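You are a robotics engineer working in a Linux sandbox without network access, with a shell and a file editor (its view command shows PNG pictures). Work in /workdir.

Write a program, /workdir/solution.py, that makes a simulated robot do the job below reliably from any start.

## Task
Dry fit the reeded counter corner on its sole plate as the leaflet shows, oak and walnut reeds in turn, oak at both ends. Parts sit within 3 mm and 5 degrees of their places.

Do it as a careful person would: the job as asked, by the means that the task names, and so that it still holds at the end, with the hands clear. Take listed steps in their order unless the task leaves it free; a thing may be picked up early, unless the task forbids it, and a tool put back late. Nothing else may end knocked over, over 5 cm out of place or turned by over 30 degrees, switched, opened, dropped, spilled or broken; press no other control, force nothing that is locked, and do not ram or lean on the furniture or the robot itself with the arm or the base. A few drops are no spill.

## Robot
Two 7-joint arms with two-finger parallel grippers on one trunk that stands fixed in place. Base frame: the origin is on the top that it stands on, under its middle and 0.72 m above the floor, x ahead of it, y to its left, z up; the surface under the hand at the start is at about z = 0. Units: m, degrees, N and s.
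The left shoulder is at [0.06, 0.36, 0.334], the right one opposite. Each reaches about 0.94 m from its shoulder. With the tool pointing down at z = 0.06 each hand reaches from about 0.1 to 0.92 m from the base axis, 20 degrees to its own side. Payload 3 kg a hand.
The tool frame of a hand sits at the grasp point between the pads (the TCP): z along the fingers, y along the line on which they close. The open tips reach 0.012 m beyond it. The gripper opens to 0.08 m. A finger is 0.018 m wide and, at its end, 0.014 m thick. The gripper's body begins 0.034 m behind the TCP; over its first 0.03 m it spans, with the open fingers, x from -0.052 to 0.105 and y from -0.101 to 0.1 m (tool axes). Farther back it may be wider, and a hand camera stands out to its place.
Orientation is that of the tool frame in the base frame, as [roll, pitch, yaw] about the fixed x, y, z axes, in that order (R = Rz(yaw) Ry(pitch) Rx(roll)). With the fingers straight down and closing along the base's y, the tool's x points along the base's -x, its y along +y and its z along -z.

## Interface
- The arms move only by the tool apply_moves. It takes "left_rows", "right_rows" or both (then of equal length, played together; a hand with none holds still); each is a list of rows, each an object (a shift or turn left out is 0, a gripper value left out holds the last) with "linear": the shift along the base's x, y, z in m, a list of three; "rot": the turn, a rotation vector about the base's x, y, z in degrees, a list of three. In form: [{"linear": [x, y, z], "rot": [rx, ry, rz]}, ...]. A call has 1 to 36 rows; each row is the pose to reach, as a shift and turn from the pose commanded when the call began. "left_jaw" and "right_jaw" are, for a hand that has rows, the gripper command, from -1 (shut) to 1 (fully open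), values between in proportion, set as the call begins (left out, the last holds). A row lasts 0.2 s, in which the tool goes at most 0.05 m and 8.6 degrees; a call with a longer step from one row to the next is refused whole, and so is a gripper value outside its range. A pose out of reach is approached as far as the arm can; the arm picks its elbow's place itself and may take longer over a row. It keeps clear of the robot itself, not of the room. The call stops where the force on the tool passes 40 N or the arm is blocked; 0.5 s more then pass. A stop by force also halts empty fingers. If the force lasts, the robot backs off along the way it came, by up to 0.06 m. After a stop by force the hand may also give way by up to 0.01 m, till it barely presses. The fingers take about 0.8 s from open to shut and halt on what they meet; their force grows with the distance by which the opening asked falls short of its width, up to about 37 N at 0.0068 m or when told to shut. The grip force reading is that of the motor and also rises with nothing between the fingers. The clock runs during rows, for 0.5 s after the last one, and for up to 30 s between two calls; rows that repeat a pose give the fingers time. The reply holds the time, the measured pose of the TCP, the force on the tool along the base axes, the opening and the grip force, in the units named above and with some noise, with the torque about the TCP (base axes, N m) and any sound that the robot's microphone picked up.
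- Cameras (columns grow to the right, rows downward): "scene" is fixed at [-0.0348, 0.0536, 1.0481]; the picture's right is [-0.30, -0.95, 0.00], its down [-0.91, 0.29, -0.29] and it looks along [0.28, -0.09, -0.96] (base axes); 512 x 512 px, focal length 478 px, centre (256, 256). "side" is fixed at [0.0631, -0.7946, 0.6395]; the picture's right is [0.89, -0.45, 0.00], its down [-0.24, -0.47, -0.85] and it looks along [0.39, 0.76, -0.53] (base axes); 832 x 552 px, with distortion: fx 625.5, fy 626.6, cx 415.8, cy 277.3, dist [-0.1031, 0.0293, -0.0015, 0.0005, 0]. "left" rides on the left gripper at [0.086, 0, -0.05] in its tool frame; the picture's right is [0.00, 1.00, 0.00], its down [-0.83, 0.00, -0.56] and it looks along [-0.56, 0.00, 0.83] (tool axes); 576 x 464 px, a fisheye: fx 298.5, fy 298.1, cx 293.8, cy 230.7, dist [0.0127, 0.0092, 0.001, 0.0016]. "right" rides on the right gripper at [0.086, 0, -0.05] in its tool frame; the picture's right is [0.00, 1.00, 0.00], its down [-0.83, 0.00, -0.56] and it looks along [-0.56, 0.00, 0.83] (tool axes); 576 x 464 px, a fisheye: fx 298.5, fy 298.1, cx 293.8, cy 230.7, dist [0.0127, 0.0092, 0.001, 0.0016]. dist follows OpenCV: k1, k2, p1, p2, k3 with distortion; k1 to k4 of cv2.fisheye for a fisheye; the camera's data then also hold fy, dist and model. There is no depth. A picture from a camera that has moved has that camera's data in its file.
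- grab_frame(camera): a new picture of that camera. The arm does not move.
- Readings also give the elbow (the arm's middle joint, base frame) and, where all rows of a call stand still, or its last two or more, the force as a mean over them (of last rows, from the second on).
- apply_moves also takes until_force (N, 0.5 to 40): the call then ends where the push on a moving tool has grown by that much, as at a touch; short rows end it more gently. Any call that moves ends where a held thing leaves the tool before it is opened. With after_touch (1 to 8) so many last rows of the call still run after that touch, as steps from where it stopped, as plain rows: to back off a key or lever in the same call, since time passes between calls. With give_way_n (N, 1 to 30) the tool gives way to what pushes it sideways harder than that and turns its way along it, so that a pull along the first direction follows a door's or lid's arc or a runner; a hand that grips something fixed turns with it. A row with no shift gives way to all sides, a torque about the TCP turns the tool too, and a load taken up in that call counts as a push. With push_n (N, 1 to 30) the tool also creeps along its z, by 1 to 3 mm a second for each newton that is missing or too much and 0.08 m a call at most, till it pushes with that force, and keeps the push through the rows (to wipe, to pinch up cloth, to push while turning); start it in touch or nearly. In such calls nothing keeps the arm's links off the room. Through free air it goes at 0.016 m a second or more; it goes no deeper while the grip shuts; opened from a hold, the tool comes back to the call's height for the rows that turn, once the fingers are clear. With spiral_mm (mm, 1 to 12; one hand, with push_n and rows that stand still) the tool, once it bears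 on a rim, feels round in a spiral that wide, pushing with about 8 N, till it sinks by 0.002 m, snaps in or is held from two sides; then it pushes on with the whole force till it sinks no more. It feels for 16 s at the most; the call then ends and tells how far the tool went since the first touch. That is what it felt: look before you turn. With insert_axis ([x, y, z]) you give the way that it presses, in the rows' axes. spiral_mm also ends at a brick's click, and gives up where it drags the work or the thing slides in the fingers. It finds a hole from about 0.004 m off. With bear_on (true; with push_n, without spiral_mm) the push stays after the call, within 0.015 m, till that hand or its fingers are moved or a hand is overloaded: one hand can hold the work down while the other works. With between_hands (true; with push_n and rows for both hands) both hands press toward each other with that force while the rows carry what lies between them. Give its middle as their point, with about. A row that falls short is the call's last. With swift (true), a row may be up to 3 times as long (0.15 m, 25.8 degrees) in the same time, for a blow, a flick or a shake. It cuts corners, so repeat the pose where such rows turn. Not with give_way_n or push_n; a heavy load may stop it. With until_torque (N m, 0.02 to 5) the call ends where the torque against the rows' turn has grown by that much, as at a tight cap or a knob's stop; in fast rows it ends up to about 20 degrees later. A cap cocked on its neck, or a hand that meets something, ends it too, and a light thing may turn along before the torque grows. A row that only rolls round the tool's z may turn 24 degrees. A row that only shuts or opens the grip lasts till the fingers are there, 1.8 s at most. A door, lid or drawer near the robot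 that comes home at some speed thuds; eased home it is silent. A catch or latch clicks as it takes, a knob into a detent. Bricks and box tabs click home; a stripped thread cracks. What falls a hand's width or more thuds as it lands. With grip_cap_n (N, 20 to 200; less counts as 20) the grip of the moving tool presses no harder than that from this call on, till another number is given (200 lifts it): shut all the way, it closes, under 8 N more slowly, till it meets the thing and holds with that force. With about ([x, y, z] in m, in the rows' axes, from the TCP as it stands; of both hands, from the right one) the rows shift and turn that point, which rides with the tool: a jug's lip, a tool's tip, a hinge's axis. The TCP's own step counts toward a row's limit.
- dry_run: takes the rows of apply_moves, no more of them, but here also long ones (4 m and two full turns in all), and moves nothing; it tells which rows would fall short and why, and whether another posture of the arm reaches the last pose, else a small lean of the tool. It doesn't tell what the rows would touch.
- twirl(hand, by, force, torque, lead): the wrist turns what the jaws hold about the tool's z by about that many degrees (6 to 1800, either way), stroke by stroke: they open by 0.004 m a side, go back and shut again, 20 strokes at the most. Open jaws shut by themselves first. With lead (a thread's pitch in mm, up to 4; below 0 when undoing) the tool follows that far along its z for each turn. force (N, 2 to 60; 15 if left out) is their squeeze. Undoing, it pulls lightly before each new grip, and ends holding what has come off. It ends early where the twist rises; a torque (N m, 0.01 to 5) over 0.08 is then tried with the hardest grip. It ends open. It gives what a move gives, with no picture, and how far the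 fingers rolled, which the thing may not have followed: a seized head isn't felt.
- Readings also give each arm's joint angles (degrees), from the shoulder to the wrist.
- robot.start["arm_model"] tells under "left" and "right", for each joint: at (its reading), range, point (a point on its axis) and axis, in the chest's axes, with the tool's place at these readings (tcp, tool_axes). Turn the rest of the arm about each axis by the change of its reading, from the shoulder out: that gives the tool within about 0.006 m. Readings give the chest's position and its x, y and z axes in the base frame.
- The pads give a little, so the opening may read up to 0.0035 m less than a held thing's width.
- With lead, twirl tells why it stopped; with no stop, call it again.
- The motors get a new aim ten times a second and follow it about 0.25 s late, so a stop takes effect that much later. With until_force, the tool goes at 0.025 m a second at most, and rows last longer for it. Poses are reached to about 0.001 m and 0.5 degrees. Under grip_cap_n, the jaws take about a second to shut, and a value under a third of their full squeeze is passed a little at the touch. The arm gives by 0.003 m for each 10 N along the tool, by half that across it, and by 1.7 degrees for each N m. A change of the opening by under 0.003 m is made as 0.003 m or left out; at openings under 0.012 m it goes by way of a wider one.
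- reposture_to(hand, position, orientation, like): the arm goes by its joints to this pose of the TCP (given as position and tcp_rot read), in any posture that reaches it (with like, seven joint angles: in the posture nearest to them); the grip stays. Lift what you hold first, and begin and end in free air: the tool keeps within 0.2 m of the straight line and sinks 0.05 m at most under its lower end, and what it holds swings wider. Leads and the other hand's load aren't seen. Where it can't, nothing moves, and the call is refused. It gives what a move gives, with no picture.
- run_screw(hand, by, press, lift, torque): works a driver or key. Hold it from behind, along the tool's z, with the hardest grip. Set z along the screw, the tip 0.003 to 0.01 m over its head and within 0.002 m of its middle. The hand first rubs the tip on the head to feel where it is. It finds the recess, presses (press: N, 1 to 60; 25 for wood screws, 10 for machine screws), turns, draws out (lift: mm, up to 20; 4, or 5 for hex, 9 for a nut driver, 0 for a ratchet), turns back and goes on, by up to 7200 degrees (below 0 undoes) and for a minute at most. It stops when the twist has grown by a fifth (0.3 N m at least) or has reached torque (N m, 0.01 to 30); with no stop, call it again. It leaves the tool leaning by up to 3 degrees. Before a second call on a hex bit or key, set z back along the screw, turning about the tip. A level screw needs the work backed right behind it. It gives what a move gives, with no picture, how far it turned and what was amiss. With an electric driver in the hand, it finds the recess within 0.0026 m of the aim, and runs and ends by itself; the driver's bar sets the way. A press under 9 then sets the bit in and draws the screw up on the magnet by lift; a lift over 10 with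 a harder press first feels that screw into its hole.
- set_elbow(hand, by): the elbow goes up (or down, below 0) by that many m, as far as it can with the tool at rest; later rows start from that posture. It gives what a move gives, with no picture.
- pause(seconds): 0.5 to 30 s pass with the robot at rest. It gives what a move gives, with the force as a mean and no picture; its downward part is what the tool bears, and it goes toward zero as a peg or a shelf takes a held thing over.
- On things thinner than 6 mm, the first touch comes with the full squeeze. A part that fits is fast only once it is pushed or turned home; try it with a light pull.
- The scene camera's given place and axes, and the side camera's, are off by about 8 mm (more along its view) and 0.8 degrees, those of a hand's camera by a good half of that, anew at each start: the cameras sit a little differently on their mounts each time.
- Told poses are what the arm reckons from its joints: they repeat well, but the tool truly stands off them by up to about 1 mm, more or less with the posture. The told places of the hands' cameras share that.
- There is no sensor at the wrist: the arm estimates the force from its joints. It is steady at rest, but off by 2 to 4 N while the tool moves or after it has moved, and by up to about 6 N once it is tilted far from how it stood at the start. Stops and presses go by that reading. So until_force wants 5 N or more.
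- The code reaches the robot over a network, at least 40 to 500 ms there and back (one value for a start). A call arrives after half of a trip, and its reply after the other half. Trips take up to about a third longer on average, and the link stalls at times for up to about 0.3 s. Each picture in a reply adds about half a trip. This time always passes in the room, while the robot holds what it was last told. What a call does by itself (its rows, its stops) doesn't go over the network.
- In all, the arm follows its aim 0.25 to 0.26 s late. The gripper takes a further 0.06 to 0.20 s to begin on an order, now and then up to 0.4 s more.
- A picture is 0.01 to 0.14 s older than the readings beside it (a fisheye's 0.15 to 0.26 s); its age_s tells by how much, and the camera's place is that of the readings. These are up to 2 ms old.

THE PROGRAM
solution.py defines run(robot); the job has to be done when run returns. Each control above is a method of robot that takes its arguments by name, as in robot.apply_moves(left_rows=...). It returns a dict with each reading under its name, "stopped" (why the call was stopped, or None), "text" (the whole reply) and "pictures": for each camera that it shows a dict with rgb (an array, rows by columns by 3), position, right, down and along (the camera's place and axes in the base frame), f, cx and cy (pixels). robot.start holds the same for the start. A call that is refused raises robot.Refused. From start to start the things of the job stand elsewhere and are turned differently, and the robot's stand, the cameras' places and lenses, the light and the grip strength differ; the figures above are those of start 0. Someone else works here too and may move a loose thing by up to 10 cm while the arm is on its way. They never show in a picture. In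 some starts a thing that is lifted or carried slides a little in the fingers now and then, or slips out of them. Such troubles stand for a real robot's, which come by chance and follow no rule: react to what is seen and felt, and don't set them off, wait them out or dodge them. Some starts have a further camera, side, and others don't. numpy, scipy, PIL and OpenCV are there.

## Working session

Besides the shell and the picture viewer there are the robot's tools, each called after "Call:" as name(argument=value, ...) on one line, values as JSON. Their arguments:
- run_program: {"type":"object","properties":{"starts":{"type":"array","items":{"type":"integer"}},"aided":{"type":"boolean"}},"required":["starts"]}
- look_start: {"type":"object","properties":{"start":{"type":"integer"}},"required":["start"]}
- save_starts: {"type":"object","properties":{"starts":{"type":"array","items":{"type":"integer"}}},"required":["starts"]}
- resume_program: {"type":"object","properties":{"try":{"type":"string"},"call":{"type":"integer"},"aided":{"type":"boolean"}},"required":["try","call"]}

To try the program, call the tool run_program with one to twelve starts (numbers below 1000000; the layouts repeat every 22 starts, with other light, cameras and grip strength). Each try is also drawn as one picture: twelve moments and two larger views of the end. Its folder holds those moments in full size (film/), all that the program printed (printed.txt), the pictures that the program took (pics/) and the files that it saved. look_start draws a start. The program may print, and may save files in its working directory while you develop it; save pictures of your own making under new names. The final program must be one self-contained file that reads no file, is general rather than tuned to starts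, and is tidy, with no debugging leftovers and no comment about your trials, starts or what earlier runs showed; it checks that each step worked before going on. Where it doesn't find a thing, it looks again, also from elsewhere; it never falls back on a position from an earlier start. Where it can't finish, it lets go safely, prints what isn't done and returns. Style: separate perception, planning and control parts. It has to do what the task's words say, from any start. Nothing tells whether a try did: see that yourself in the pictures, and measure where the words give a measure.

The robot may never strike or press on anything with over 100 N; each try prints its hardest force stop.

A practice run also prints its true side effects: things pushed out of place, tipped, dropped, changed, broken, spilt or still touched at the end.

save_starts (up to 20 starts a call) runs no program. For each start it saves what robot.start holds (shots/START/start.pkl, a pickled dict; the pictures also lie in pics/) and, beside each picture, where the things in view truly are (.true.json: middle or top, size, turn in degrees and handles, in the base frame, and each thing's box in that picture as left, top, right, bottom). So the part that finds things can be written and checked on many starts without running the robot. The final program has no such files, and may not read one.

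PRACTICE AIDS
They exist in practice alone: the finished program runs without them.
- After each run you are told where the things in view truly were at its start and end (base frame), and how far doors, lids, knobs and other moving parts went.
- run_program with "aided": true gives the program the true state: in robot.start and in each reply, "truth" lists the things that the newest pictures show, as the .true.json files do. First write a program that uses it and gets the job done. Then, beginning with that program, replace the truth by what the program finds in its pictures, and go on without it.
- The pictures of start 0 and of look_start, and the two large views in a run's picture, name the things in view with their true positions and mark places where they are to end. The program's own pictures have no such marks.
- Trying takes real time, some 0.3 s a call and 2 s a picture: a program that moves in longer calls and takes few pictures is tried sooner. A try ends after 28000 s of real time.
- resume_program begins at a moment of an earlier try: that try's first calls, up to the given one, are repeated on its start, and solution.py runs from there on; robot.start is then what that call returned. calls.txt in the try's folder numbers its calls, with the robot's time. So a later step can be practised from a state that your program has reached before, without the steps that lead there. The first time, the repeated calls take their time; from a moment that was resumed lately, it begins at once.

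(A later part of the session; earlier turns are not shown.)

Call:
resume_program(try="025_start54", call=174, aided=true)

```text
start 54: the program ran to its end; ended at 329 s after 11 calls; force stops 0; side effects: ck stud1 is still touched; ck stud1 does not stay where it was left; picture: runs/026_start54/film.png
truly, at the start (base frame, m): curved top rib middle [0.169, 0.074, 0.009], turned 89.0 degrees; curved oak cap middle [0.118, -0.574, 0.011], turned 78.0 degrees; oak reed middle [0.376, 0.125, 0.059], turned -84.0 degrees; walnut reed middle [0.381, 0.072, 0.059], turned -84.0 degrees; oak reed middle [0.386, 0.018, 0.059], turned -84.0 degrees; walnut reed middle [0.434, 0.104, 0.059], turned -84.0 degrees; oak reed middle [0.44, 0.05, 0.059], turned -84.0 degrees; walnut reed middle [0.392, -0.036, 0.059], turned -84.0 degrees; oak reed middle [0.445, -0.004, 0.059], turned -84.0 degrees; walnut reed middle [0.45, -0.057, 0.059], turned -84.0 degrees; oak reed middle [0.397, -0.09, 0.059], turned -84.0 degrees; plywood stud middle [0.456, -0.614, 0.051], turned -131.0 degrees; plywood stud middle [0.276, -0.367, 0.051], turned 146.0 degrees; plywood stud middle [0.409, -0.201, 0.051], turned 1.0 degrees; plywood stud middle [0.335, -0.602, 0.051], turned -42.0 degrees; beech dowel middle [0.477, -0.315, 0.014], turned -168.0 degrees
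truly, at the end (base frame, m): curved top rib middle [0.169, 0.074, 0.009], turned 89.0 degrees; curved oak cap middle [0.118, -0.574, 0.011], turned 78.0 degrees; oak reed middle [0.376, 0.125, 0.059], turned -84.0 degrees; walnut reed middle [0.381, 0.072, 0.059], turned -84.0 degrees; oak reed middle [0.386, 0.018, 0.059], turned -84.0 degrees; walnut reed middle [0.434, 0.104, 0.059], turned -84.0 degrees; oak reed middle [0.44, 0.05, 0.059], turned -84.0 degrees; walnut reed middle [0.392, -0.036, 0.059], turned -84.0 degrees; oak reed middle [0.445, -0.004, 0.059], turned -84.0 degrees; walnut reed middle [0.45, -0.057, 0.059], turned -84.0 degrees; oak reed middle [0.397, -0.09, 0.059], turned -84.0 degrees; plywood stud middle [0.439, -0.171, 0.075], turned 180.0 degrees; plywood stud middle [0.26, -0.061, 0.059], turned -126.0 degrees; plywood stud middle [0.26, -0.239, 0.059], turned -54.0 degrees; plywood stud middle [0.234, -0.118, 0.059], turned 79.0 degrees; beech dowel middle [0.477, -0.315, 0.014], turned -168.0 degrees
[0.4394, -0.189, 0.0807] 0.0174
[ 0.4395 -0.189   0.0805] [1.2, -1.1, -2.7] 0.0283 0.1 None
    [([0.44, -0.185, 0.052], 3, 180.0)]
[ 0.4395 -0.189   0.0804] [1.2, -1.0, -2.8] 0.0575 0.0 None
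    [([0.44, -0.171, 0.051], 3, 180.0)]
[ 0.4396 -0.1889  0.0802] [1.2, -1.4, -0.1] 0.0575 0.3 None
[ 0.4399 -0.1885  0.08  ] [1.1, -1.1, 2.5] 0.0575 0.6 None
[ 0.4401 -0.188   0.0797] [0.1, -0.1, 7.2] 0.0575 0.1 None
[ 0.4402 -0.1878  0.0796] [0.0, 0.0, 9.7] 0.0575 0.6 None
    [([0.44, -0.17, 0.051], 4, 180.0)]
[ 0.4388 -0.1891  0.1044] [-0.2, -0.1, -1.6] 0.0575 0.1 None
    [([0.439, -0.171, 0.075], 3, 180.0)]
```

```bash
cd /workdir && cat > solution.py <<'EOF'
import numpy as np
def run(robot):
    def mv(rows, **k):
        r = robot.apply_moves(right_rows=[{"linear": list(x)} for x in rows], **k)
        print(np.round(r['right_position'], 4), r['right_ft_force'], r['right_grip_width'], r['right_finger_force'], r['stopped'])
    def see():
        r = robot.grab_frame(camera='right')
        print('   ', [(t['centre'], t['tilt'], t['yaw']) for t in r['truth'] if 'stud' in t['name'] and t['centre'][0] > .4])
    print(robot.start['right_position'], robot.start['right_tcp_rot'])
    mv([(0, 0, -0.002), (0, 0, -0.004), (0, 0, -0.004)])
    mv([(0, 0, 0)] * 6, right_jaw=-0.3); see()
    mv([(0, 0, 0)] * 6, right_jaw=0.43); see()
    mv([(0, 0, 0.01), (0, 0, 0.02), (0, 0, 0.03), (0, 0, 0.03)]); see()
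EOF
```

```text
(no output)
```

Call:
resume_program(try="025_start54", call=174, aided=true)

```text
start 54: the program ran to its end; ended at 325 s after 7 calls; force stops 0; side effects: ck stud1 is still touched; picture: runs/027_start54/film.png
truly, at the start (base frame, m): curved top rib middle [0.169, 0.074, 0.009], turned 89.0 degrees; curved oak cap middle [0.118, -0.574, 0.011], turned 78.0 degrees; oak reed middle [0.376, 0.125, 0.059], turned -84.0 degrees; walnut reed middle [0.381, 0.072, 0.059], turned -84.0 degrees; oak reed middle [0.386, 0.018, 0.059], turned -84.0 degrees; walnut reed middle [0.434, 0.104, 0.059], turned -84.0 degrees; oak reed middle [0.44, 0.05, 0.059], turned -84.0 degrees; walnut reed middle [0.392, -0.036, 0.059], turned -84.0 degrees; oak reed middle [0.445, -0.004, 0.059], turned -84.0 degrees; walnut reed middle [0.45, -0.057, 0.059], turned -84.0 degrees; oak reed middle [0.397, -0.09, 0.059], turned -84.0 degrees; plywood stud middle [0.456, -0.614, 0.051], turned -131.0 degrees; plywood stud middle [0.276, -0.367, 0.051], turned 146.0 degrees; plywood stud middle [0.409, -0.201, 0.051], turned 1.0 degrees; plywood stud middle [0.335, -0.602, 0.051], turned -42.0 degrees; beech dowel middle [0.477, -0.315, 0.014], turned -168.0 degrees
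truly, at the end (base frame, m): curved top rib middle [0.169, 0.074, 0.009], turned 89.0 degrees; curved oak cap middle [0.118, -0.574, 0.011], turned 78.0 degrees; oak reed middle [0.376, 0.125, 0.059], turned -84.0 degrees; walnut reed middle [0.381, 0.072, 0.059], turned -84.0 degrees; oak reed middle [0.386, 0.018, 0.059], turned -84.0 degrees; walnut reed middle [0.434, 0.104, 0.059], turned -84.0 degrees; oak reed middle [0.44, 0.05, 0.059], turned -84.0 degrees; walnut reed middle [0.392, -0.036, 0.059], turned -84.0 degrees; oak reed middle [0.445, -0.004, 0.059], turned -84.0 degrees; walnut reed middle [0.45, -0.057, 0.059], turned -84.0 degrees; oak reed middle [0.397, -0.09, 0.059], turned -84.0 degrees; plywood stud middle [0.439, -0.171, 0.077], turned 180.0 degrees; plywood stud middle [0.26, -0.061, 0.059], turned -126.0 degrees; plywood stud middle [0.26, -0.239, 0.059], turned -54.0 degrees; plywood stud middle [0.234, -0.118, 0.059], turned 79.0 degrees; beech dowel middle [0.477, -0.315, 0.014], turned -168.0 degrees
[0.4394, -0.189, 0.0807] [179.5, 0.8, 179.9]
[ 0.4402 -0.1884  0.0804] [-0.6, -2.1, 8.6] 0.0174 38.5 None
[ 0.4401 -0.1885  0.0804] [1.4, -1.2, -2.9] 0.0283 0.1 None
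    [([0.44, -0.185, 0.052], 3, 180.0)]
[ 0.4401 -0.1885  0.0803] [1.4, -1.3, -3.0] 0.0575 0.1 None
    [([0.44, -0.171, 0.051], 3, 180.0)]
[ 0.4389 -0.1887  0.1062] [-0.1, 0.7, -1.5] 0.0575 0.0 None
    [([0.439, -0.171, 0.077], 3, 180.0)]
```

```bash
cd /workdir && cat > exp_cling.py <<'EOF'
import numpy as np
ORDER = ['y-', 'x', 'twist', 'press', 'y+', 'shake']
def run(robot):
    st = {}
    def mv(rows, rot=None, **k):
        r = robot.apply_moves(right_rows=[{"linear": list(x), "rot": list(rot[i]) if rot else [0, 0, 0]} for i, x in enumerate(rows)], **k)
        st['z'] = r['right_position'][2]
        print(np.round(r['right_position'], 4), r['right_ft_force'], r['right_grip_width'], r['stopped'] and r['stopped'][:20])
    def see():
        r = robot.grab_frame(camera='right')
        s = [(t['centre'], t['tilt'], t['yaw']) for t in r['truth'] if 'stud' in t['name'] and t['centre'][0] > .35]
        print('   ', s); return s[0][0][2] > 0.056
    def ramp(v, n): return [tuple(np.array(v) * (k + 1) / n) for k in range(n)] + [tuple(v)]
    mv([(0, 0, 0)] * 6, right_jaw=0.43)
    for s in ORDER:
        print(s)
        mv(ramp((0, 0, 0.0803 - st['z'] - (0.012 if s == 'press' else 0.005)), 8))
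        if s == 'y-': mv(ramp((0, -0.006, 0), 4))
        if s == 'y+': mv(ramp((0, 0.008, 0), 4))
        if s == 'x': mv(ramp((0.008, 0, 0), 4))
        if s == 'twist': mv([(0, 0, 0)] * 5, rot=ramp((0, 0, 15), 4))
        mv(ramp((0, 0, 0.016), 4))
        if s == 'shake': mv([(0, 0, 0.05), (0, 0, 0.0), (0, 0, 0.05), (0, 0, 0.0), (0, 0, 0)], swift=True)
        if not see(): break
EOF
cp exp_cling.py solution.py
```

```text
(no output)
```

Call:
resume_program(try="025_start54", call=174, aided=true)

```text
start 54: the program ran to its end; ended at 326 s after 5 calls; force stops 0; side effects: ck stud1 is still touched; picture: runs/028_start54/film.png
truly, at the start (base frame, m): curved top rib middle [0.169, 0.074, 0.009], turned 89.0 degrees; curved oak cap middle [0.118, -0.574, 0.011], turned 78.0 degrees; oak reed middle [0.376, 0.125, 0.059], turned -84.0 degrees; walnut reed middle [0.381, 0.072, 0.059], turned -84.0 degrees; oak reed middle [0.386, 0.018, 0.059], turned -84.0 degrees; walnut reed middle [0.434, 0.104, 0.059], turned -84.0 degrees; oak reed middle [0.44, 0.05, 0.059], turned -84.0 degrees; walnut reed middle [0.392, -0.036, 0.059], turned -84.0 degrees; oak reed middle [0.445, -0.004, 0.059], turned -84.0 degrees; walnut reed middle [0.45, -0.057, 0.059], turned -84.0 degrees; oak reed middle [0.397, -0.09, 0.059], turned -84.0 degrees; plywood stud middle [0.456, -0.614, 0.051], turned -131.0 degrees; plywood stud middle [0.276, -0.367, 0.051], turned 146.0 degrees; plywood stud middle [0.409, -0.201, 0.051], turned 1.0 degrees; plywood stud middle [0.335, -0.602, 0.051], turned -42.0 degrees; beech dowel middle [0.477, -0.315, 0.014], turned -168.0 degrees
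truly, at the end (base frame, m): curved top rib middle [0.169, 0.074, 0.009], turned 89.0 degrees; curved oak cap middle [0.118, -0.574, 0.011], turned 78.0 degrees; oak reed middle [0.376, 0.125, 0.059], turned -84.0 degrees; walnut reed middle [0.381, 0.072, 0.059], turned -84.0 degrees; oak reed middle [0.386, 0.018, 0.059], turned -84.0 degrees; walnut reed middle [0.434, 0.104, 0.059], turned -84.0 degrees; oak reed middle [0.44, 0.05, 0.059], turned -84.0 degrees; walnut reed middle [0.392, -0.036, 0.059], turned -84.0 degrees; oak reed middle [0.445, -0.004, 0.059], turned -84.0 degrees; walnut reed middle [0.45, -0.057, 0.059], turned -84.0 degrees; oak reed middle [0.397, -0.09, 0.059], turned -84.0 degrees; plywood stud middle [0.441, -0.175, 0.051], turned 180.0 degrees; plywood stud middle [0.26, -0.061, 0.059], turned -126.0 degrees; plywood stud middle [0.26, -0.239, 0.059], turned -54.0 degrees; plywood stud middle [0.234, -0.118, 0.059], turned 79.0 degrees; beech dowel middle [0.477, -0.315, 0.014], turned -168.0 degrees
[ 0.4395 -0.189   0.0805] [1.0, -1.3, -2.8] 0.0575 None
y-
[ 0.4405 -0.1886  0.0798] [1.5, -0.3, 8.2] 0.0575 None
[ 0.4407 -0.1934  0.0799] [0.5, 1.2, 11.2] 0.0577 None
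[ 0.4395 -0.1954  0.0913] [-0.3, 0.5, -1.1] 0.0575 None
    [([0.441, -0.175, 0.051], 1, 180.0)]
```

```bash
cd /workdir && cat runs/028_start54/printed.txt
```

```text
[ 0.4395 -0.189   0.0805] [1.0, -1.3, -2.8] 0.0575 None
y-
[ 0.4405 -0.1886  0.0798] [1.5, -0.3, 8.2] 0.0575 None
[ 0.4407 -0.1934  0.0799] [0.5, 1.2, 11.2] 0.0577 None
[ 0.4395 -0.1954  0.0913] [-0.3, 0.5, -1.1] 0.0575 None
    [([0.441, -0.175, 0.051], 1, 180.0)]
```

```bash
cd /workdir && ls && wc -l src/*.py && cat build.sh dev.sh
```

```text
build.sh
cam.py
col.pkl
col.py
data.py
dev.sh
e.py
ed.py
exp1.py
exp_cling.py
hook_collect.py
hook_dev.py
kin.py
meas.py
mkpre.py
mon.txt
o1.txt
o2.txt
par.sh
pics
plan.py
plane.py
pre
probe_lib.py
prof
runs
shots
sol.py
solution.py
solution_dev_bak.py
src
st.py
start0
t1.py
t10.py
t11.py
t12.py
t13.out
t13.py
t14.py
t15.py
t16.py
t17.py
t18.py
t19.py
t2.py
t20.py
t21.py
t22.py
t23.py
t24.py
t25.py
t26.py
t27.py
t28.py
t28b.py
t29.py
t3.py
t30.py
t31.py
t32.py
t33.py
t34.py
t35.py
t36.py
t37.py
t38.py
t39.py
t4.py
t40.py
t41.py
t42.py
t5.py
t6.py
t7.py
t8.py
t9.py
tr.py
v
   229 src/00_geometry.py
   420 src/10_models.py
   276 src/20_perception.py
   316 src/30_search.py
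    85 src/35_room.py
   165 src/40_motion.py
   471 src/50_transfer.py
   498 src/60_control.py
   113 src/70_job.py
  2573 total
#!/bin/sh
cd /workdir; cat src/*.py > sol.py
if [ "$1" = final ]; then cp sol.py solution.py; elif [ -n "$1" ]; then cat sol.py "$1" > solution.py; fi
#!/bin/sh
# dev.sh 'python config line' : build solution.py with the development hook
cd /workdir; ./build.sh; python3 - "$1" <<'PY'
import sys
open('solution.py','w').write(open('sol.py').read()+open('hook_dev.py').read().replace('#CONFIG',sys.argv[1]))
PY
python3 -c "import ast;ast.parse(open('/workdir/solution.py').read())"
```

```bash
cd /workdir && cat src/60_control.py
```

```text
# =============================================================================
# Control
# =============================================================================

class Mishap(Exception):
    """A step did not go as planned. `place` is where things may no longer be as they were."""

    def __init__(self, text, place=None):
        super().__init__(text)
        self.place = place


class Arm:
    """One arm with its gripper and camera. Tool poses are given in the frame that the camera's data use."""

    ROW_TIME, MOST_ROWS = 0.2, 36

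    def __init__(self, robot, readings, hand):
        self.robot, self.readings, self.hand = robot, readings, hand
        self.model = ArmModel(robot.start, hand)
        self.lens = None
        self.bias = np.zeros(3)
        self.offset = EYE
        self.barred = []
        self.load = None
        self.pressing = None

    def _call(self, control, **arguments):
        self.pressing = None
        self.readings.update(control(**arguments))
        if self.load and self.opening < 5 * MM:
            lost, self.load = self.load.at(self.tool @ self.load.pose), None
            raise Mishap(f"the {lost.shape.name} slipped out of the {self.hand} hand", lost.middle)

    def _read(self, name):
        return np.array(self.readings[f"{self.hand}_{name}"])

    @property
    def joints(self):
        return np.radians(self._read("joint angles"))

    @property
    def tool(self):
        rotation = Rotation.from_euler("xyz", self._read("tcp_rot"), degrees=True).as_matrix()
        return pose(self._read("position") + self.bias, rotation)

    @property
    def opening(self):
        return float(self._read("grip_width"))

    @property
    def force(self):
        return self._read("ft_force")

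    def links(self, farthest=7):
        """Cubes about the links, for masking them out of pictures."""
        keep = self.model.ball_links <= farthest
        return Boxes.around(self.model.balls(self.joints)[keep], 0.85 * self.model.ball_radii[keep])

    def failure(self, tool, text, place=None):
        """A mishap that also keeps the planner off the tool pose at which it happened."""
        self.barred.append(tool)
        return Mishap(text, place)

    def swing(self, joints):
        """Go to a posture by the joints. Tells whether the robot found a way to it."""
        tool = self.model.forward(joints)
        angles = Rotation.from_matrix(tool[:3, :3]).as_euler("xyz", degrees=True)
        try:
            self._call(self.robot.reposture_to, hand=self.hand, position=(tool[:3, 3] - self.bias).tolist(),
                       orientation=angles.tolist(), like=np.degrees(joints).tolist())
        except self.robot.Refused:
            return False
        if self.readings["stopped"] or length(self.tool[:3, 3] - tool[:3, 3]) > 15 * MM:
            raise Mishap(f"the {self.hand} arm was held up on its way")
        return self.is_at(joints)

    def is_at(self, joints):
        return np.abs(self.joints - joints).max() < 0.5 and length((self.tool - self.model.forward(joints))[:3, 3]) < 0.02

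    def _rows(self, start, legs):
        """Rows along straight legs, each given as its end pose and its speed."""
        here, rows = start, []
        for end, speed in legs:
            step = difference(here, end)
            count = max(1, int(np.ceil(max(length(step[:3]) / (speed * self.ROW_TIME), length(step[3:]) / 0.1))))
            rows += [difference(start, between(here, end, (k + 1) / count)) for k in range(count)]
            here = end
        return rows

    def glide(self, *legs, opening=None, wait=0, **options):
        """Set the jaws, wait so many rows, then move in straight lines. Tells whether the move was stopped.

        Rows count from the pose last commanded, which lies beyond the tool while it is pressing on something.
        """
        start = self.tool if self.pressing is None else self.pressing
        rows = [np.zeros(6)] * wait + self._rows(start, legs)
        rows = [rows[k] for k in np.linspace(len(rows) - 1, 0, min(len(rows), self.MOST_ROWS - 1)).astype(int)[::-1]]
        options[f"{self.hand}_rows"] = [{"linear": row[:3].tolist(), "rot": np.degrees(row[3:]).tolist()}
                                        for row in rows + rows[-1:]]
        if opening is not None:
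            options[f"{self.hand}_jaw"] = float(np.clip(2 * opening / JAW_OPEN - 1, -1, 1))
        self._call(self.robot.apply_moves, **options)
        stopped, end = bool(self.readings["stopped"]), legs[-1][0] if legs else start
        if not stopped and ("until_force" in options or not legs) and 2 * MM < self.tool[2, 3] - end[2, 3] < 12 * MM:
            self.pressing = end
        return stopped

    def reach(self, *legs, slack=3 * MM, **options):
        """Glide, and insist on getting there."""
        stopped, end = self.glide(*legs, **options), legs[-1][0]
        miss = difference(self.tool, end)
        if length(miss[:3]) > slack or length(miss[3:]) > 10 * slack:
            raise self.failure(end, f"the {self.hand} hand fell short", self.tool[:3, 3] if stopped else None)

    def edge_to(self, joints):
        """Glide to the tool pose of a posture close by, unless the tool is about there."""
        tool = self.model.forward(joints)
        if length(difference(self.tool, tool)[:3]) > 15 * MM:
            self.glide((tool, 0.12))

    def set_jaws(self, opening):
        self.glide(opening=opening, wait=3 + int(abs(opening - self.opening) / JAW_OPEN * 5))

    def rise(self):
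        """Go straight up till the hand and its load clear what stands on the bench."""
        carried = PALM + fingers(JAW_OPEN) + (self.load.boxes if self.load else Boxes())
        height = TRAVEL_HEIGHT - carried.placed(self.tool).lowest().min()
        if height > 8 * MM:
            self.reach((raised(self.tool, min(height, 24 * MM)), 0.06), (raised(self.tool, height), 0.15), slack=10 * MM)

    def look(self, other):
        """Let the arm come to rest and take a picture."""
        self._call(self.robot.pause, seconds=0.5)
        picture = self.robot.grab_frame(camera=self.hand)["pictures"][self.hand]
        self.lens = self.lens or Lens(picture)
        view = View(picture, self.lens, self.opening, self.links(5) + other.links() + CAMERA_POST)
        self.bias = view.tool[:3, 3] - self._read("position")
        return view


class Rig:
    """Both arms. One works at a time while the other rests, leaning back."""

    def __init__(self, robot, room):
        self.robot, self.room = robot, room
        readings = dict(robot.start)
        self.arms = {hand: Arm(robot, readings, hand) for hand in HANDS}
        self.rng = np.random.default_rng(0)

    def other(self, arm):
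        return self.arms[HANDS[arm.hand == "left"]]

    def space(self, arm, obstacles, other_resting=True):
        other = self.other(arm)
        joints = REST if other_resting else other.joints
        return Space(arm.model, arm.joints, obstacles, other.model.balls(joints), other.model.ball_radii, arm.barred)

    def swing(self, arm, joints):
        """Take an arm to a posture; close to the other arm it goes in a straight line."""
        for attempt in range(4):
            space = self.space(arm, self.room.obstacles(), other_resting=False)
            arm.edge_to(space.backed_off(arm.joints))
            route = space.route(arm.joints, space.backed_off(joints), arm.load, self.rng, direct=attempt != 1)
            if route and all(arm.swing(posture) for posture in route):
                arm.edge_to(joints)
                return
        raise arm.failure(arm.model.forward(joints), f"the {arm.hand} arm finds no way")

    def rest(self, arm):
        if not arm.is_at(REST):
            self.swing(arm, REST)

    def travel(self, arm, joints):
        self.rest(self.other(arm))
        self.swing(arm, joints)

    def look(self, arm):
        return arm.look(self.other(arm))


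class Scout:
    """Takes the cameras round and keeps the model of the room up to date."""

    # For the left hand: the x and y to look at, the azimuth and the distance. The right hand mirrors it.
    TOUR = ((0.4, 0.51, -30, 0.55), (0.36, 0.47, -100, 0.45), (0.42, 0.47, 10, 0.45), (0.27, 0.47, 130, 0.45),
            (0.3, 0.15, -120, 0.45), (0.42, 0.15, -10, 0.45))
    # Changes of azimuth, distance and slope to fall back on where an arm can't take the view asked for.
    VARIANTS = sorted(itertools.product((0, 15, -15, 30, -30), (0, 0.06, 0.12), (26, 8, 42)),
                      key=lambda variant: abs(variant[0]) / 20 + variant[1] / 0.05 + abs(variant[2] - 26) / 12)

    def __init__(self, rig, room):
        self.rig, self.room = rig, room
        self.tours = 0

    def _view(self, arm, target, azimuth, distance):
        """A list with a view of a spot on the bench; empty where the arm can't get one."""
        for swivel, farther, slope in self.VARIANTS:
            tool = viewpoint(np.r_[target[:2], 0.0], azimuth + swivel, distance + farther, slope)
            reach = self.rig.space(arm, self.room.obstacles()).stand(tool, arm.load)
            if reach:
                try:
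                    self.rig.travel(arm, reach.joints)
                except Mishap:
                    continue
                return [self.rig.look(arm)]
        return []

    def _tour(self):
        """Views of the whole bench; each tour takes them from elsewhere than the one before."""
        views, swivel = [], (0, 45, -45)[self.tours % 3]
        self.tours += 1
        for arm, (x, y, azimuth, distance) in itertools.product(self.rig.arms.values(), self.TOUR):
            views += self._view(arm, (x, arm.model.side * y), arm.model.side * azimuth + swivel, distance)
        return views

    def _calibrate(self, views):
        """Find the sole plate and, on it, how each camera sits. Returns the further views taken, or None."""
        plate = Search(views, []).rough_plate((0.05, 0.7, -0.6, 0.6))
        if plate is None:
            return None
        fits, more = {}, []
        for arm in reversed(self.rig.arms.values()):
            for azimuths in ((-90, -10, 70), (-130, -50, 30, 110)):
                for azimuth in azimuths:
                    more += self._view(arm, plate.middle, arm.model.side * azimuth, 0.29)
                fit = calibrate([view for view in views + more if view.lens is arm.lens], plate, Boxes())
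                if fit.holds(0.8):
                    fits[arm] = fit.pose
                    break
            else:
                return None
        plate.pose = between(*fits.values(), 0.5)
        for arm, seen in fits.items():
            arm.offset = seen @ inverse(plate.pose)
        self.room.things.append(plate)
        return more

    def _recount(self, views, region):
        """Strike out the loose things that the views belie, then look for whatever is lacking."""
        room = self.room
        for thing in room.loose():
            if is_gone(views, thing, room.others(thing)):
                room.things.remove(thing)
        for part in map(room.seated, room.next_slots()):
            if room.lacking(part.shape) and is_there(views, part, room.things):
                room.things.append(as_it_stands(views, part, room.things))
        search = Search(views, room.things)
        for awkward, shape in itertools.product((False, True), STOCK):
            if room.lacking(shape) and (shape in LOOSE or not awkward):
                for thing in search.find(shape, room.lacking(shape), region, awkward):
                    room.admit(thing)

    def survey(self):
        """Look over the whole bench."""
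        views = self._tour()
        if not self.room.of(PLATE):
            more = self._calibrate(views)
            if more is None:
                return
            views += more
        self._recount(views, self.room.bench())
        self.room.surveyed = True

    def look_around(self, place):
        """Look over the part of the bench about a place."""
        arms = sorted(self.rig.arms.values(), key=lambda arm: abs(length(place[:2] - arm.model.shoulder[:2]) - 0.48))
        views = []
        for arm, azimuth in itertools.product(arms, (-110, 0, 110, 180)):
            if len(views) < 4:
                views += self._view(arm, place, azimuth, 0.36)
        x0, x1, y0, y1 = self.room.bench()
        self._recount(views, (max(x0, place[0] - 0.25), min(x1, place[0] + 0.25),
                              max(y0, place[1] - 0.25), min(y1, place[1] + 0.25)))


class Fitter:
    """Carries out moves, and checks each stage by sight or by touch."""

    # Where to feel for a slot, in millimetres along the arc and out from it.
    NUDGES = sorted(itertools.product((0, 1.5, -1.5, 3, -3), (0, 1.5, -1.5)), key=lambda n: np.hypot(n[0], 1.4 * n[1]))

    def __init__(self, rig, room):
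        self.rig, self.room = rig, room

    def _look_between(self, arm):
        """A view from high up, with the empty jaws open so that they hide little."""
        if arm.opening < 30 * MM:
            arm.set_jaws(50 * MM)
        return self.rig.look(arm)

    def _spot(self, views, thing):
        """Bring a thing's pose up to date from the view from above it and, later, the one from close by."""
        others = self.room.others(thing)
        fit = examine(views, thing, others, 6 * MM if len(views) == 1 else 3 * MM)
        if not fit.holds(0.55) or belies(views[-1], thing.at(fit.pose), others):
            self.room.things.remove(thing)
            raise Mishap(f"the {thing.shape.name} is not where it was", thing.middle)
        ends_in_sight = len(views) == 1 or thing.shape is not CAP
        if ends_in_sight or mismatch(thing, thing.at(fit.pose)) > 3 * MM:
            thing.pose = fit.pose

    def _approach(self, arm, move):
        """Bring the jaws to just above a thing. Returns the grip's tool pose, or None if the plan no longer fits."""
        thing, grip, planned = move.thing, move.grip, move.thing.pose
        hand = (PALM + fingers(grip.opening)).placed(grip.tool)
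        standoff = 12 * MM + max(fingers(0.0).placed(grip.tool).landing(thing.boxes, grip.opening / 2 + 2 * PUSH_GAP),
                                 hand.landing(self.room.without(thing).obstacles(), 6 * MM))
        self.rig.travel(arm, move.reach.joints)
        views = []
        for _ in range(2):
            views.append(self.rig.look(arm) if views else self._look_between(arm))
            self._spot(views, thing)
            tool = thing.pose @ inverse(planned) @ grip.tool
            change = difference(grip.tool, tool)
            if length(change[:3]) > 5 * MM or length(change[3:]) > np.radians(5):
                return None
            arm.reach((raised(tool, standoff), 0.12), opening=grip.opening)
        return tool

    def fetch(self, arm, move):
        """Take a thing and lift it. Tells whether that was done; if not, the thing's pose has been corrected."""
        tool = self._approach(arm, move)
        if tool is None:
            return False
        arm.reach((tool, 0.025), until_force=9)
        arm.set_jaws(0.0)
        self.room.things.remove(move.thing)
        least = move.thing.shape.size[1] if move.grip.rough else move.grip.width
        if not least - 4.5 * MM < arm.opening < move.grip.width + 2.5 * MM:
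            arm.set_jaws(move.grip.opening)
            raise arm.failure(tool, f"the jaws missed the {move.thing.shape.name}", move.thing.middle)
        arm.load = move.grip.load
        self._lift(arm)
        return True

    def _lift(self, arm):
        """Lift the load, a leaning bar at first along its length. An arc that tips in the jaws is laid down again."""
        start, load = arm.tool, arm.load
        clear, axis = sidestep(self.room, load, start, arm.opening), (start @ load.pose)[:3, 2]
        if load.shape in BARS and 0.85 < axis[2] < 0.998:
            arm.glide((pose(15 * MM * axis) @ start, 0.025), until_force=15)
        elif not np.allclose(clear, start):
            arm.glide((raised(start, 3 * MM), 0.02), (raised(clear, 3 * MM), 0.025), until_force=12)
        arm.rise()
        if load.shape in ARCS and not fit_load(self.rig.look(arm), load).holds(0.55):
            raise arm.failure(start, f"the {load.shape.name} tipped in the hand", self.let_down(arm))

    def push(self, arm, move):
        """Set the fingertips down behind a thing and push it along the bench."""
        tool = self._approach(arm, move)
        if tool is None:
            return
        arm.barred.append(tool)
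        arm.reach((tool, 0.025), until_force=9)
        arm.glide((pose(move.push.way) @ tool, 0.025), until_force=12)
        arm.glide((pose(-PUSH_GAP * unit(move.push.way)) @ arm.tool, 0.02))
        move.thing.pose = move.push.slide @ move.thing.pose
        arm.rise()
        self._spot([self._look_between(arm)], move.thing)

    def _sight_guide(self, arm, view, slot):
        """Note how far off this hand's camera shows the arc that guides a part to its slot, if it shows it."""
        guide = self.room.of(slot.guide)[0]
        sunk = [thing for thing in self.room.things if thing.slot and thing.shape in (STUD,) + REEDS and slot.guide is RIB]
        offset = guide_offset(view, guide, boxes_of(self.room.others(guide, *sunk)) + arm.load.boxes.placed(view.tool))
        if offset is not None:
            arm.offset = offset

    def _aim(self, arm, goal):
        """Look at the load and at its goal from close above. Returns the goal's pose as this camera sees it."""
        entry = goal.slot.entry if goal.slot else 20 * MM
        above = raised(goal.pose @ inverse(arm.load.pose), entry + 20 * MM)
        arm.reach((above, 0.12))
        if goal.slot and goal.shape in ARCS:
            arm.glide((pose(-0.12 * goal.pose[:3, 0]) @ above, 0.12))
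        view = self.rig.look(arm)
        fit = fit_load(view, arm.load)
        if fit.holds(0.4 if goal.shape is DOWEL else 0.55):
            arm.load = arm.load.at(fit.pose)
        elif goal.slot:
            raise Mishap(f"the {goal.shape.name} can't be made out in the hand")
        if not goal.slot:
            return goal.pose
        self._sight_guide(arm, view, goal.slot)
        return arm.offset @ goal.pose

    def _short(self, arm, placing, tool):
        """How far above a tool pose the hand has to stop."""
        return shortfall(tool, arm.load, arm.opening, placing.opening, 1 * MM, self.room.obstacles())

    def _insert(self, arm, placing, target):
        """Feel for the load's slot and push it in. Tells whether it went in as far as the hand can follow."""
        slot, hold = placing.goal.slot, inverse(arm.load.pose)
        short = self._short(arm, placing, placing.goal.pose @ hold)
        if short > slot.drop + 2 * MM:
            raise Mishap(f"the {slot.shape.name} sits badly in the hand")
        end = max(short, -1.5 * MM)
        begun = max(end, slot.entry - 7 * MM)

        def push(tool, height, speed, force):
            arm.glide((raised(tool, height), speed), until_force=force)
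            return arm.tool[2, 3] - tool[2, 3] < max(height, 0.0) + 2.5 * MM

        arm.reach((raised(target @ hold, slot.entry + 14 * MM), 0.08))
        for along, out in self.NUDGES:
            tool = nudged(self.room, placing.goal.at(target), along * MM, out * MM) @ hold
            arm.glide((raised(arm.tool, max(0.0, tool[2, 3] + slot.entry + 4 * MM - arm.tool[2, 3])), 0.03),
                      (raised(tool, slot.entry + 4 * MM), 0.025))
            if push(tool, begun, 0.01, 8 if slot.shape in ARCS else 13):
                if push(tool, end, 0.025, 14):
                    return True
                break
        arm.glide((raised(tool, slot.entry + 20 * MM), 0.04))
        return False

    def _set_down(self, arm, placing, target):
        """Lower the load till it stands on the bench, or the hand can go no deeper."""
        tool = target @ inverse(arm.load.pose)
        end = max(self._short(arm, placing, tool), -3 * MM)
        touched = arm.glide((raised(tool, 4 * MM), 0.025), (raised(tool, end), 0.008), until_force=7)
        if not touched and arm.tool[2, 3] > tool[2, 3] + end + 4 * MM:
            raise arm.failure(tool, f"the {arm.hand} hand fell short")
        return True

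    def _sink(self, arm, opening):
        """Feel whether a reed that was let go has sunk home; if not, take its tip and feel for the hole below."""
        low = arm.tool
        for nudge in (0, 2, -2, 3.5, -3.5, 0):
            arm.glide((raised(low, 6 * MM), 0.03))
            arm.set_jaws(0.0)
            if arm.opening < 5 * MM:
                return True
            aside = pose(nudge * MM * cross(low[:3, 1], UP)) @ low
            arm.glide((raised(aside, 7 * MM), 0.02), (aside, 0.01), until_force=12)
            arm.set_jaws(opening)
        return False

    def deliver(self, arm, placing):
        """Bring the load to its goal and let go. Tells whether that was done; if not, the load has shifted."""
        goal, planned = placing.goal, arm.load.pose
        self.rig.travel(arm, placing.reach.joints)
        for _ in range(3):
            target = self._aim(arm, goal)
            if length(difference(planned, arm.load.pose)[3:]) > np.radians(7):
                return False
            if (self._insert if goal.slot else self._set_down)(arm, placing, target):
                break
        else:
            raise Mishap(f"the {goal.shape.name} does not go in", goal.middle)
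        load, opening = arm.load, self._let_go(arm, placing.opening)
        felt = goal.slot and goal.shape in REEDS
        if felt and not self._sink(arm, opening):
            raise Mishap(f"the {goal.shape.name} does not sink home", goal.middle)
        self.room.things.append(goal)
        arm.rise()
        if not felt:
            self._check(arm, goal, load)
        return True

    def _let_go(self, arm, least):
        """Open the jaws as wide as there is room for, so that nothing clings to a pad. Returns the opening."""
        def squeeze(opening):
            return fingers(opening).placed(arm.tool).landing(self.room.obstacles(), 4 * MM)

        wider = (min(JAW_OPEN, arm.opening + gap * MM) for gap in (40, 30, 20))
        opening = first(opening for opening in wider if squeeze(opening) <= max(0.0, squeeze(least))) or least
        arm.load = None
        arm.set_jaws(opening)
        return opening

    def _check(self, arm, part, load):
        """See that a part is where it was put; if not, feel whether it has come up between the jaws."""
        view, others = self.rig.look(arm), self.room.others(part)
        if part.slot:
            done = is_seated(view, replace(part, pose=arm.offset @ part.pose), boxes_of(others))
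        else:
            fit = examine([view], part, others, 6 * MM)
            part.pose, done = fit.pose, fit.holds(0.55)
        if not done:
            self.room.things.remove(part)
            arm.set_jaws(0.0)
            if arm.opening > 5 * MM:
                arm.load = load
                raise Mishap(f"the {part.shape.name} clung to the {arm.hand} hand")
            raise Mishap(f"the {part.shape.name} does not seem to sit right", part.middle)

    def let_down(self, arm):
        """For want of a plan, lower the load where it is till it touches, and let go. Returns the place."""
        lowest = (hand_with(arm.load).placed(arm.tool)).lowest().min()
        low = raised(arm.tool, -lowest)
        for force in (7, 12, 12) if arm.load.shape in ARCS else (7,):
            arm.glide((low, 0.025), until_force=force)
        self._let_go(arm, min(JAW_OPEN, arm.opening + 12 * MM))
        arm.rise()
        return arm.tool[:3, 3]
```

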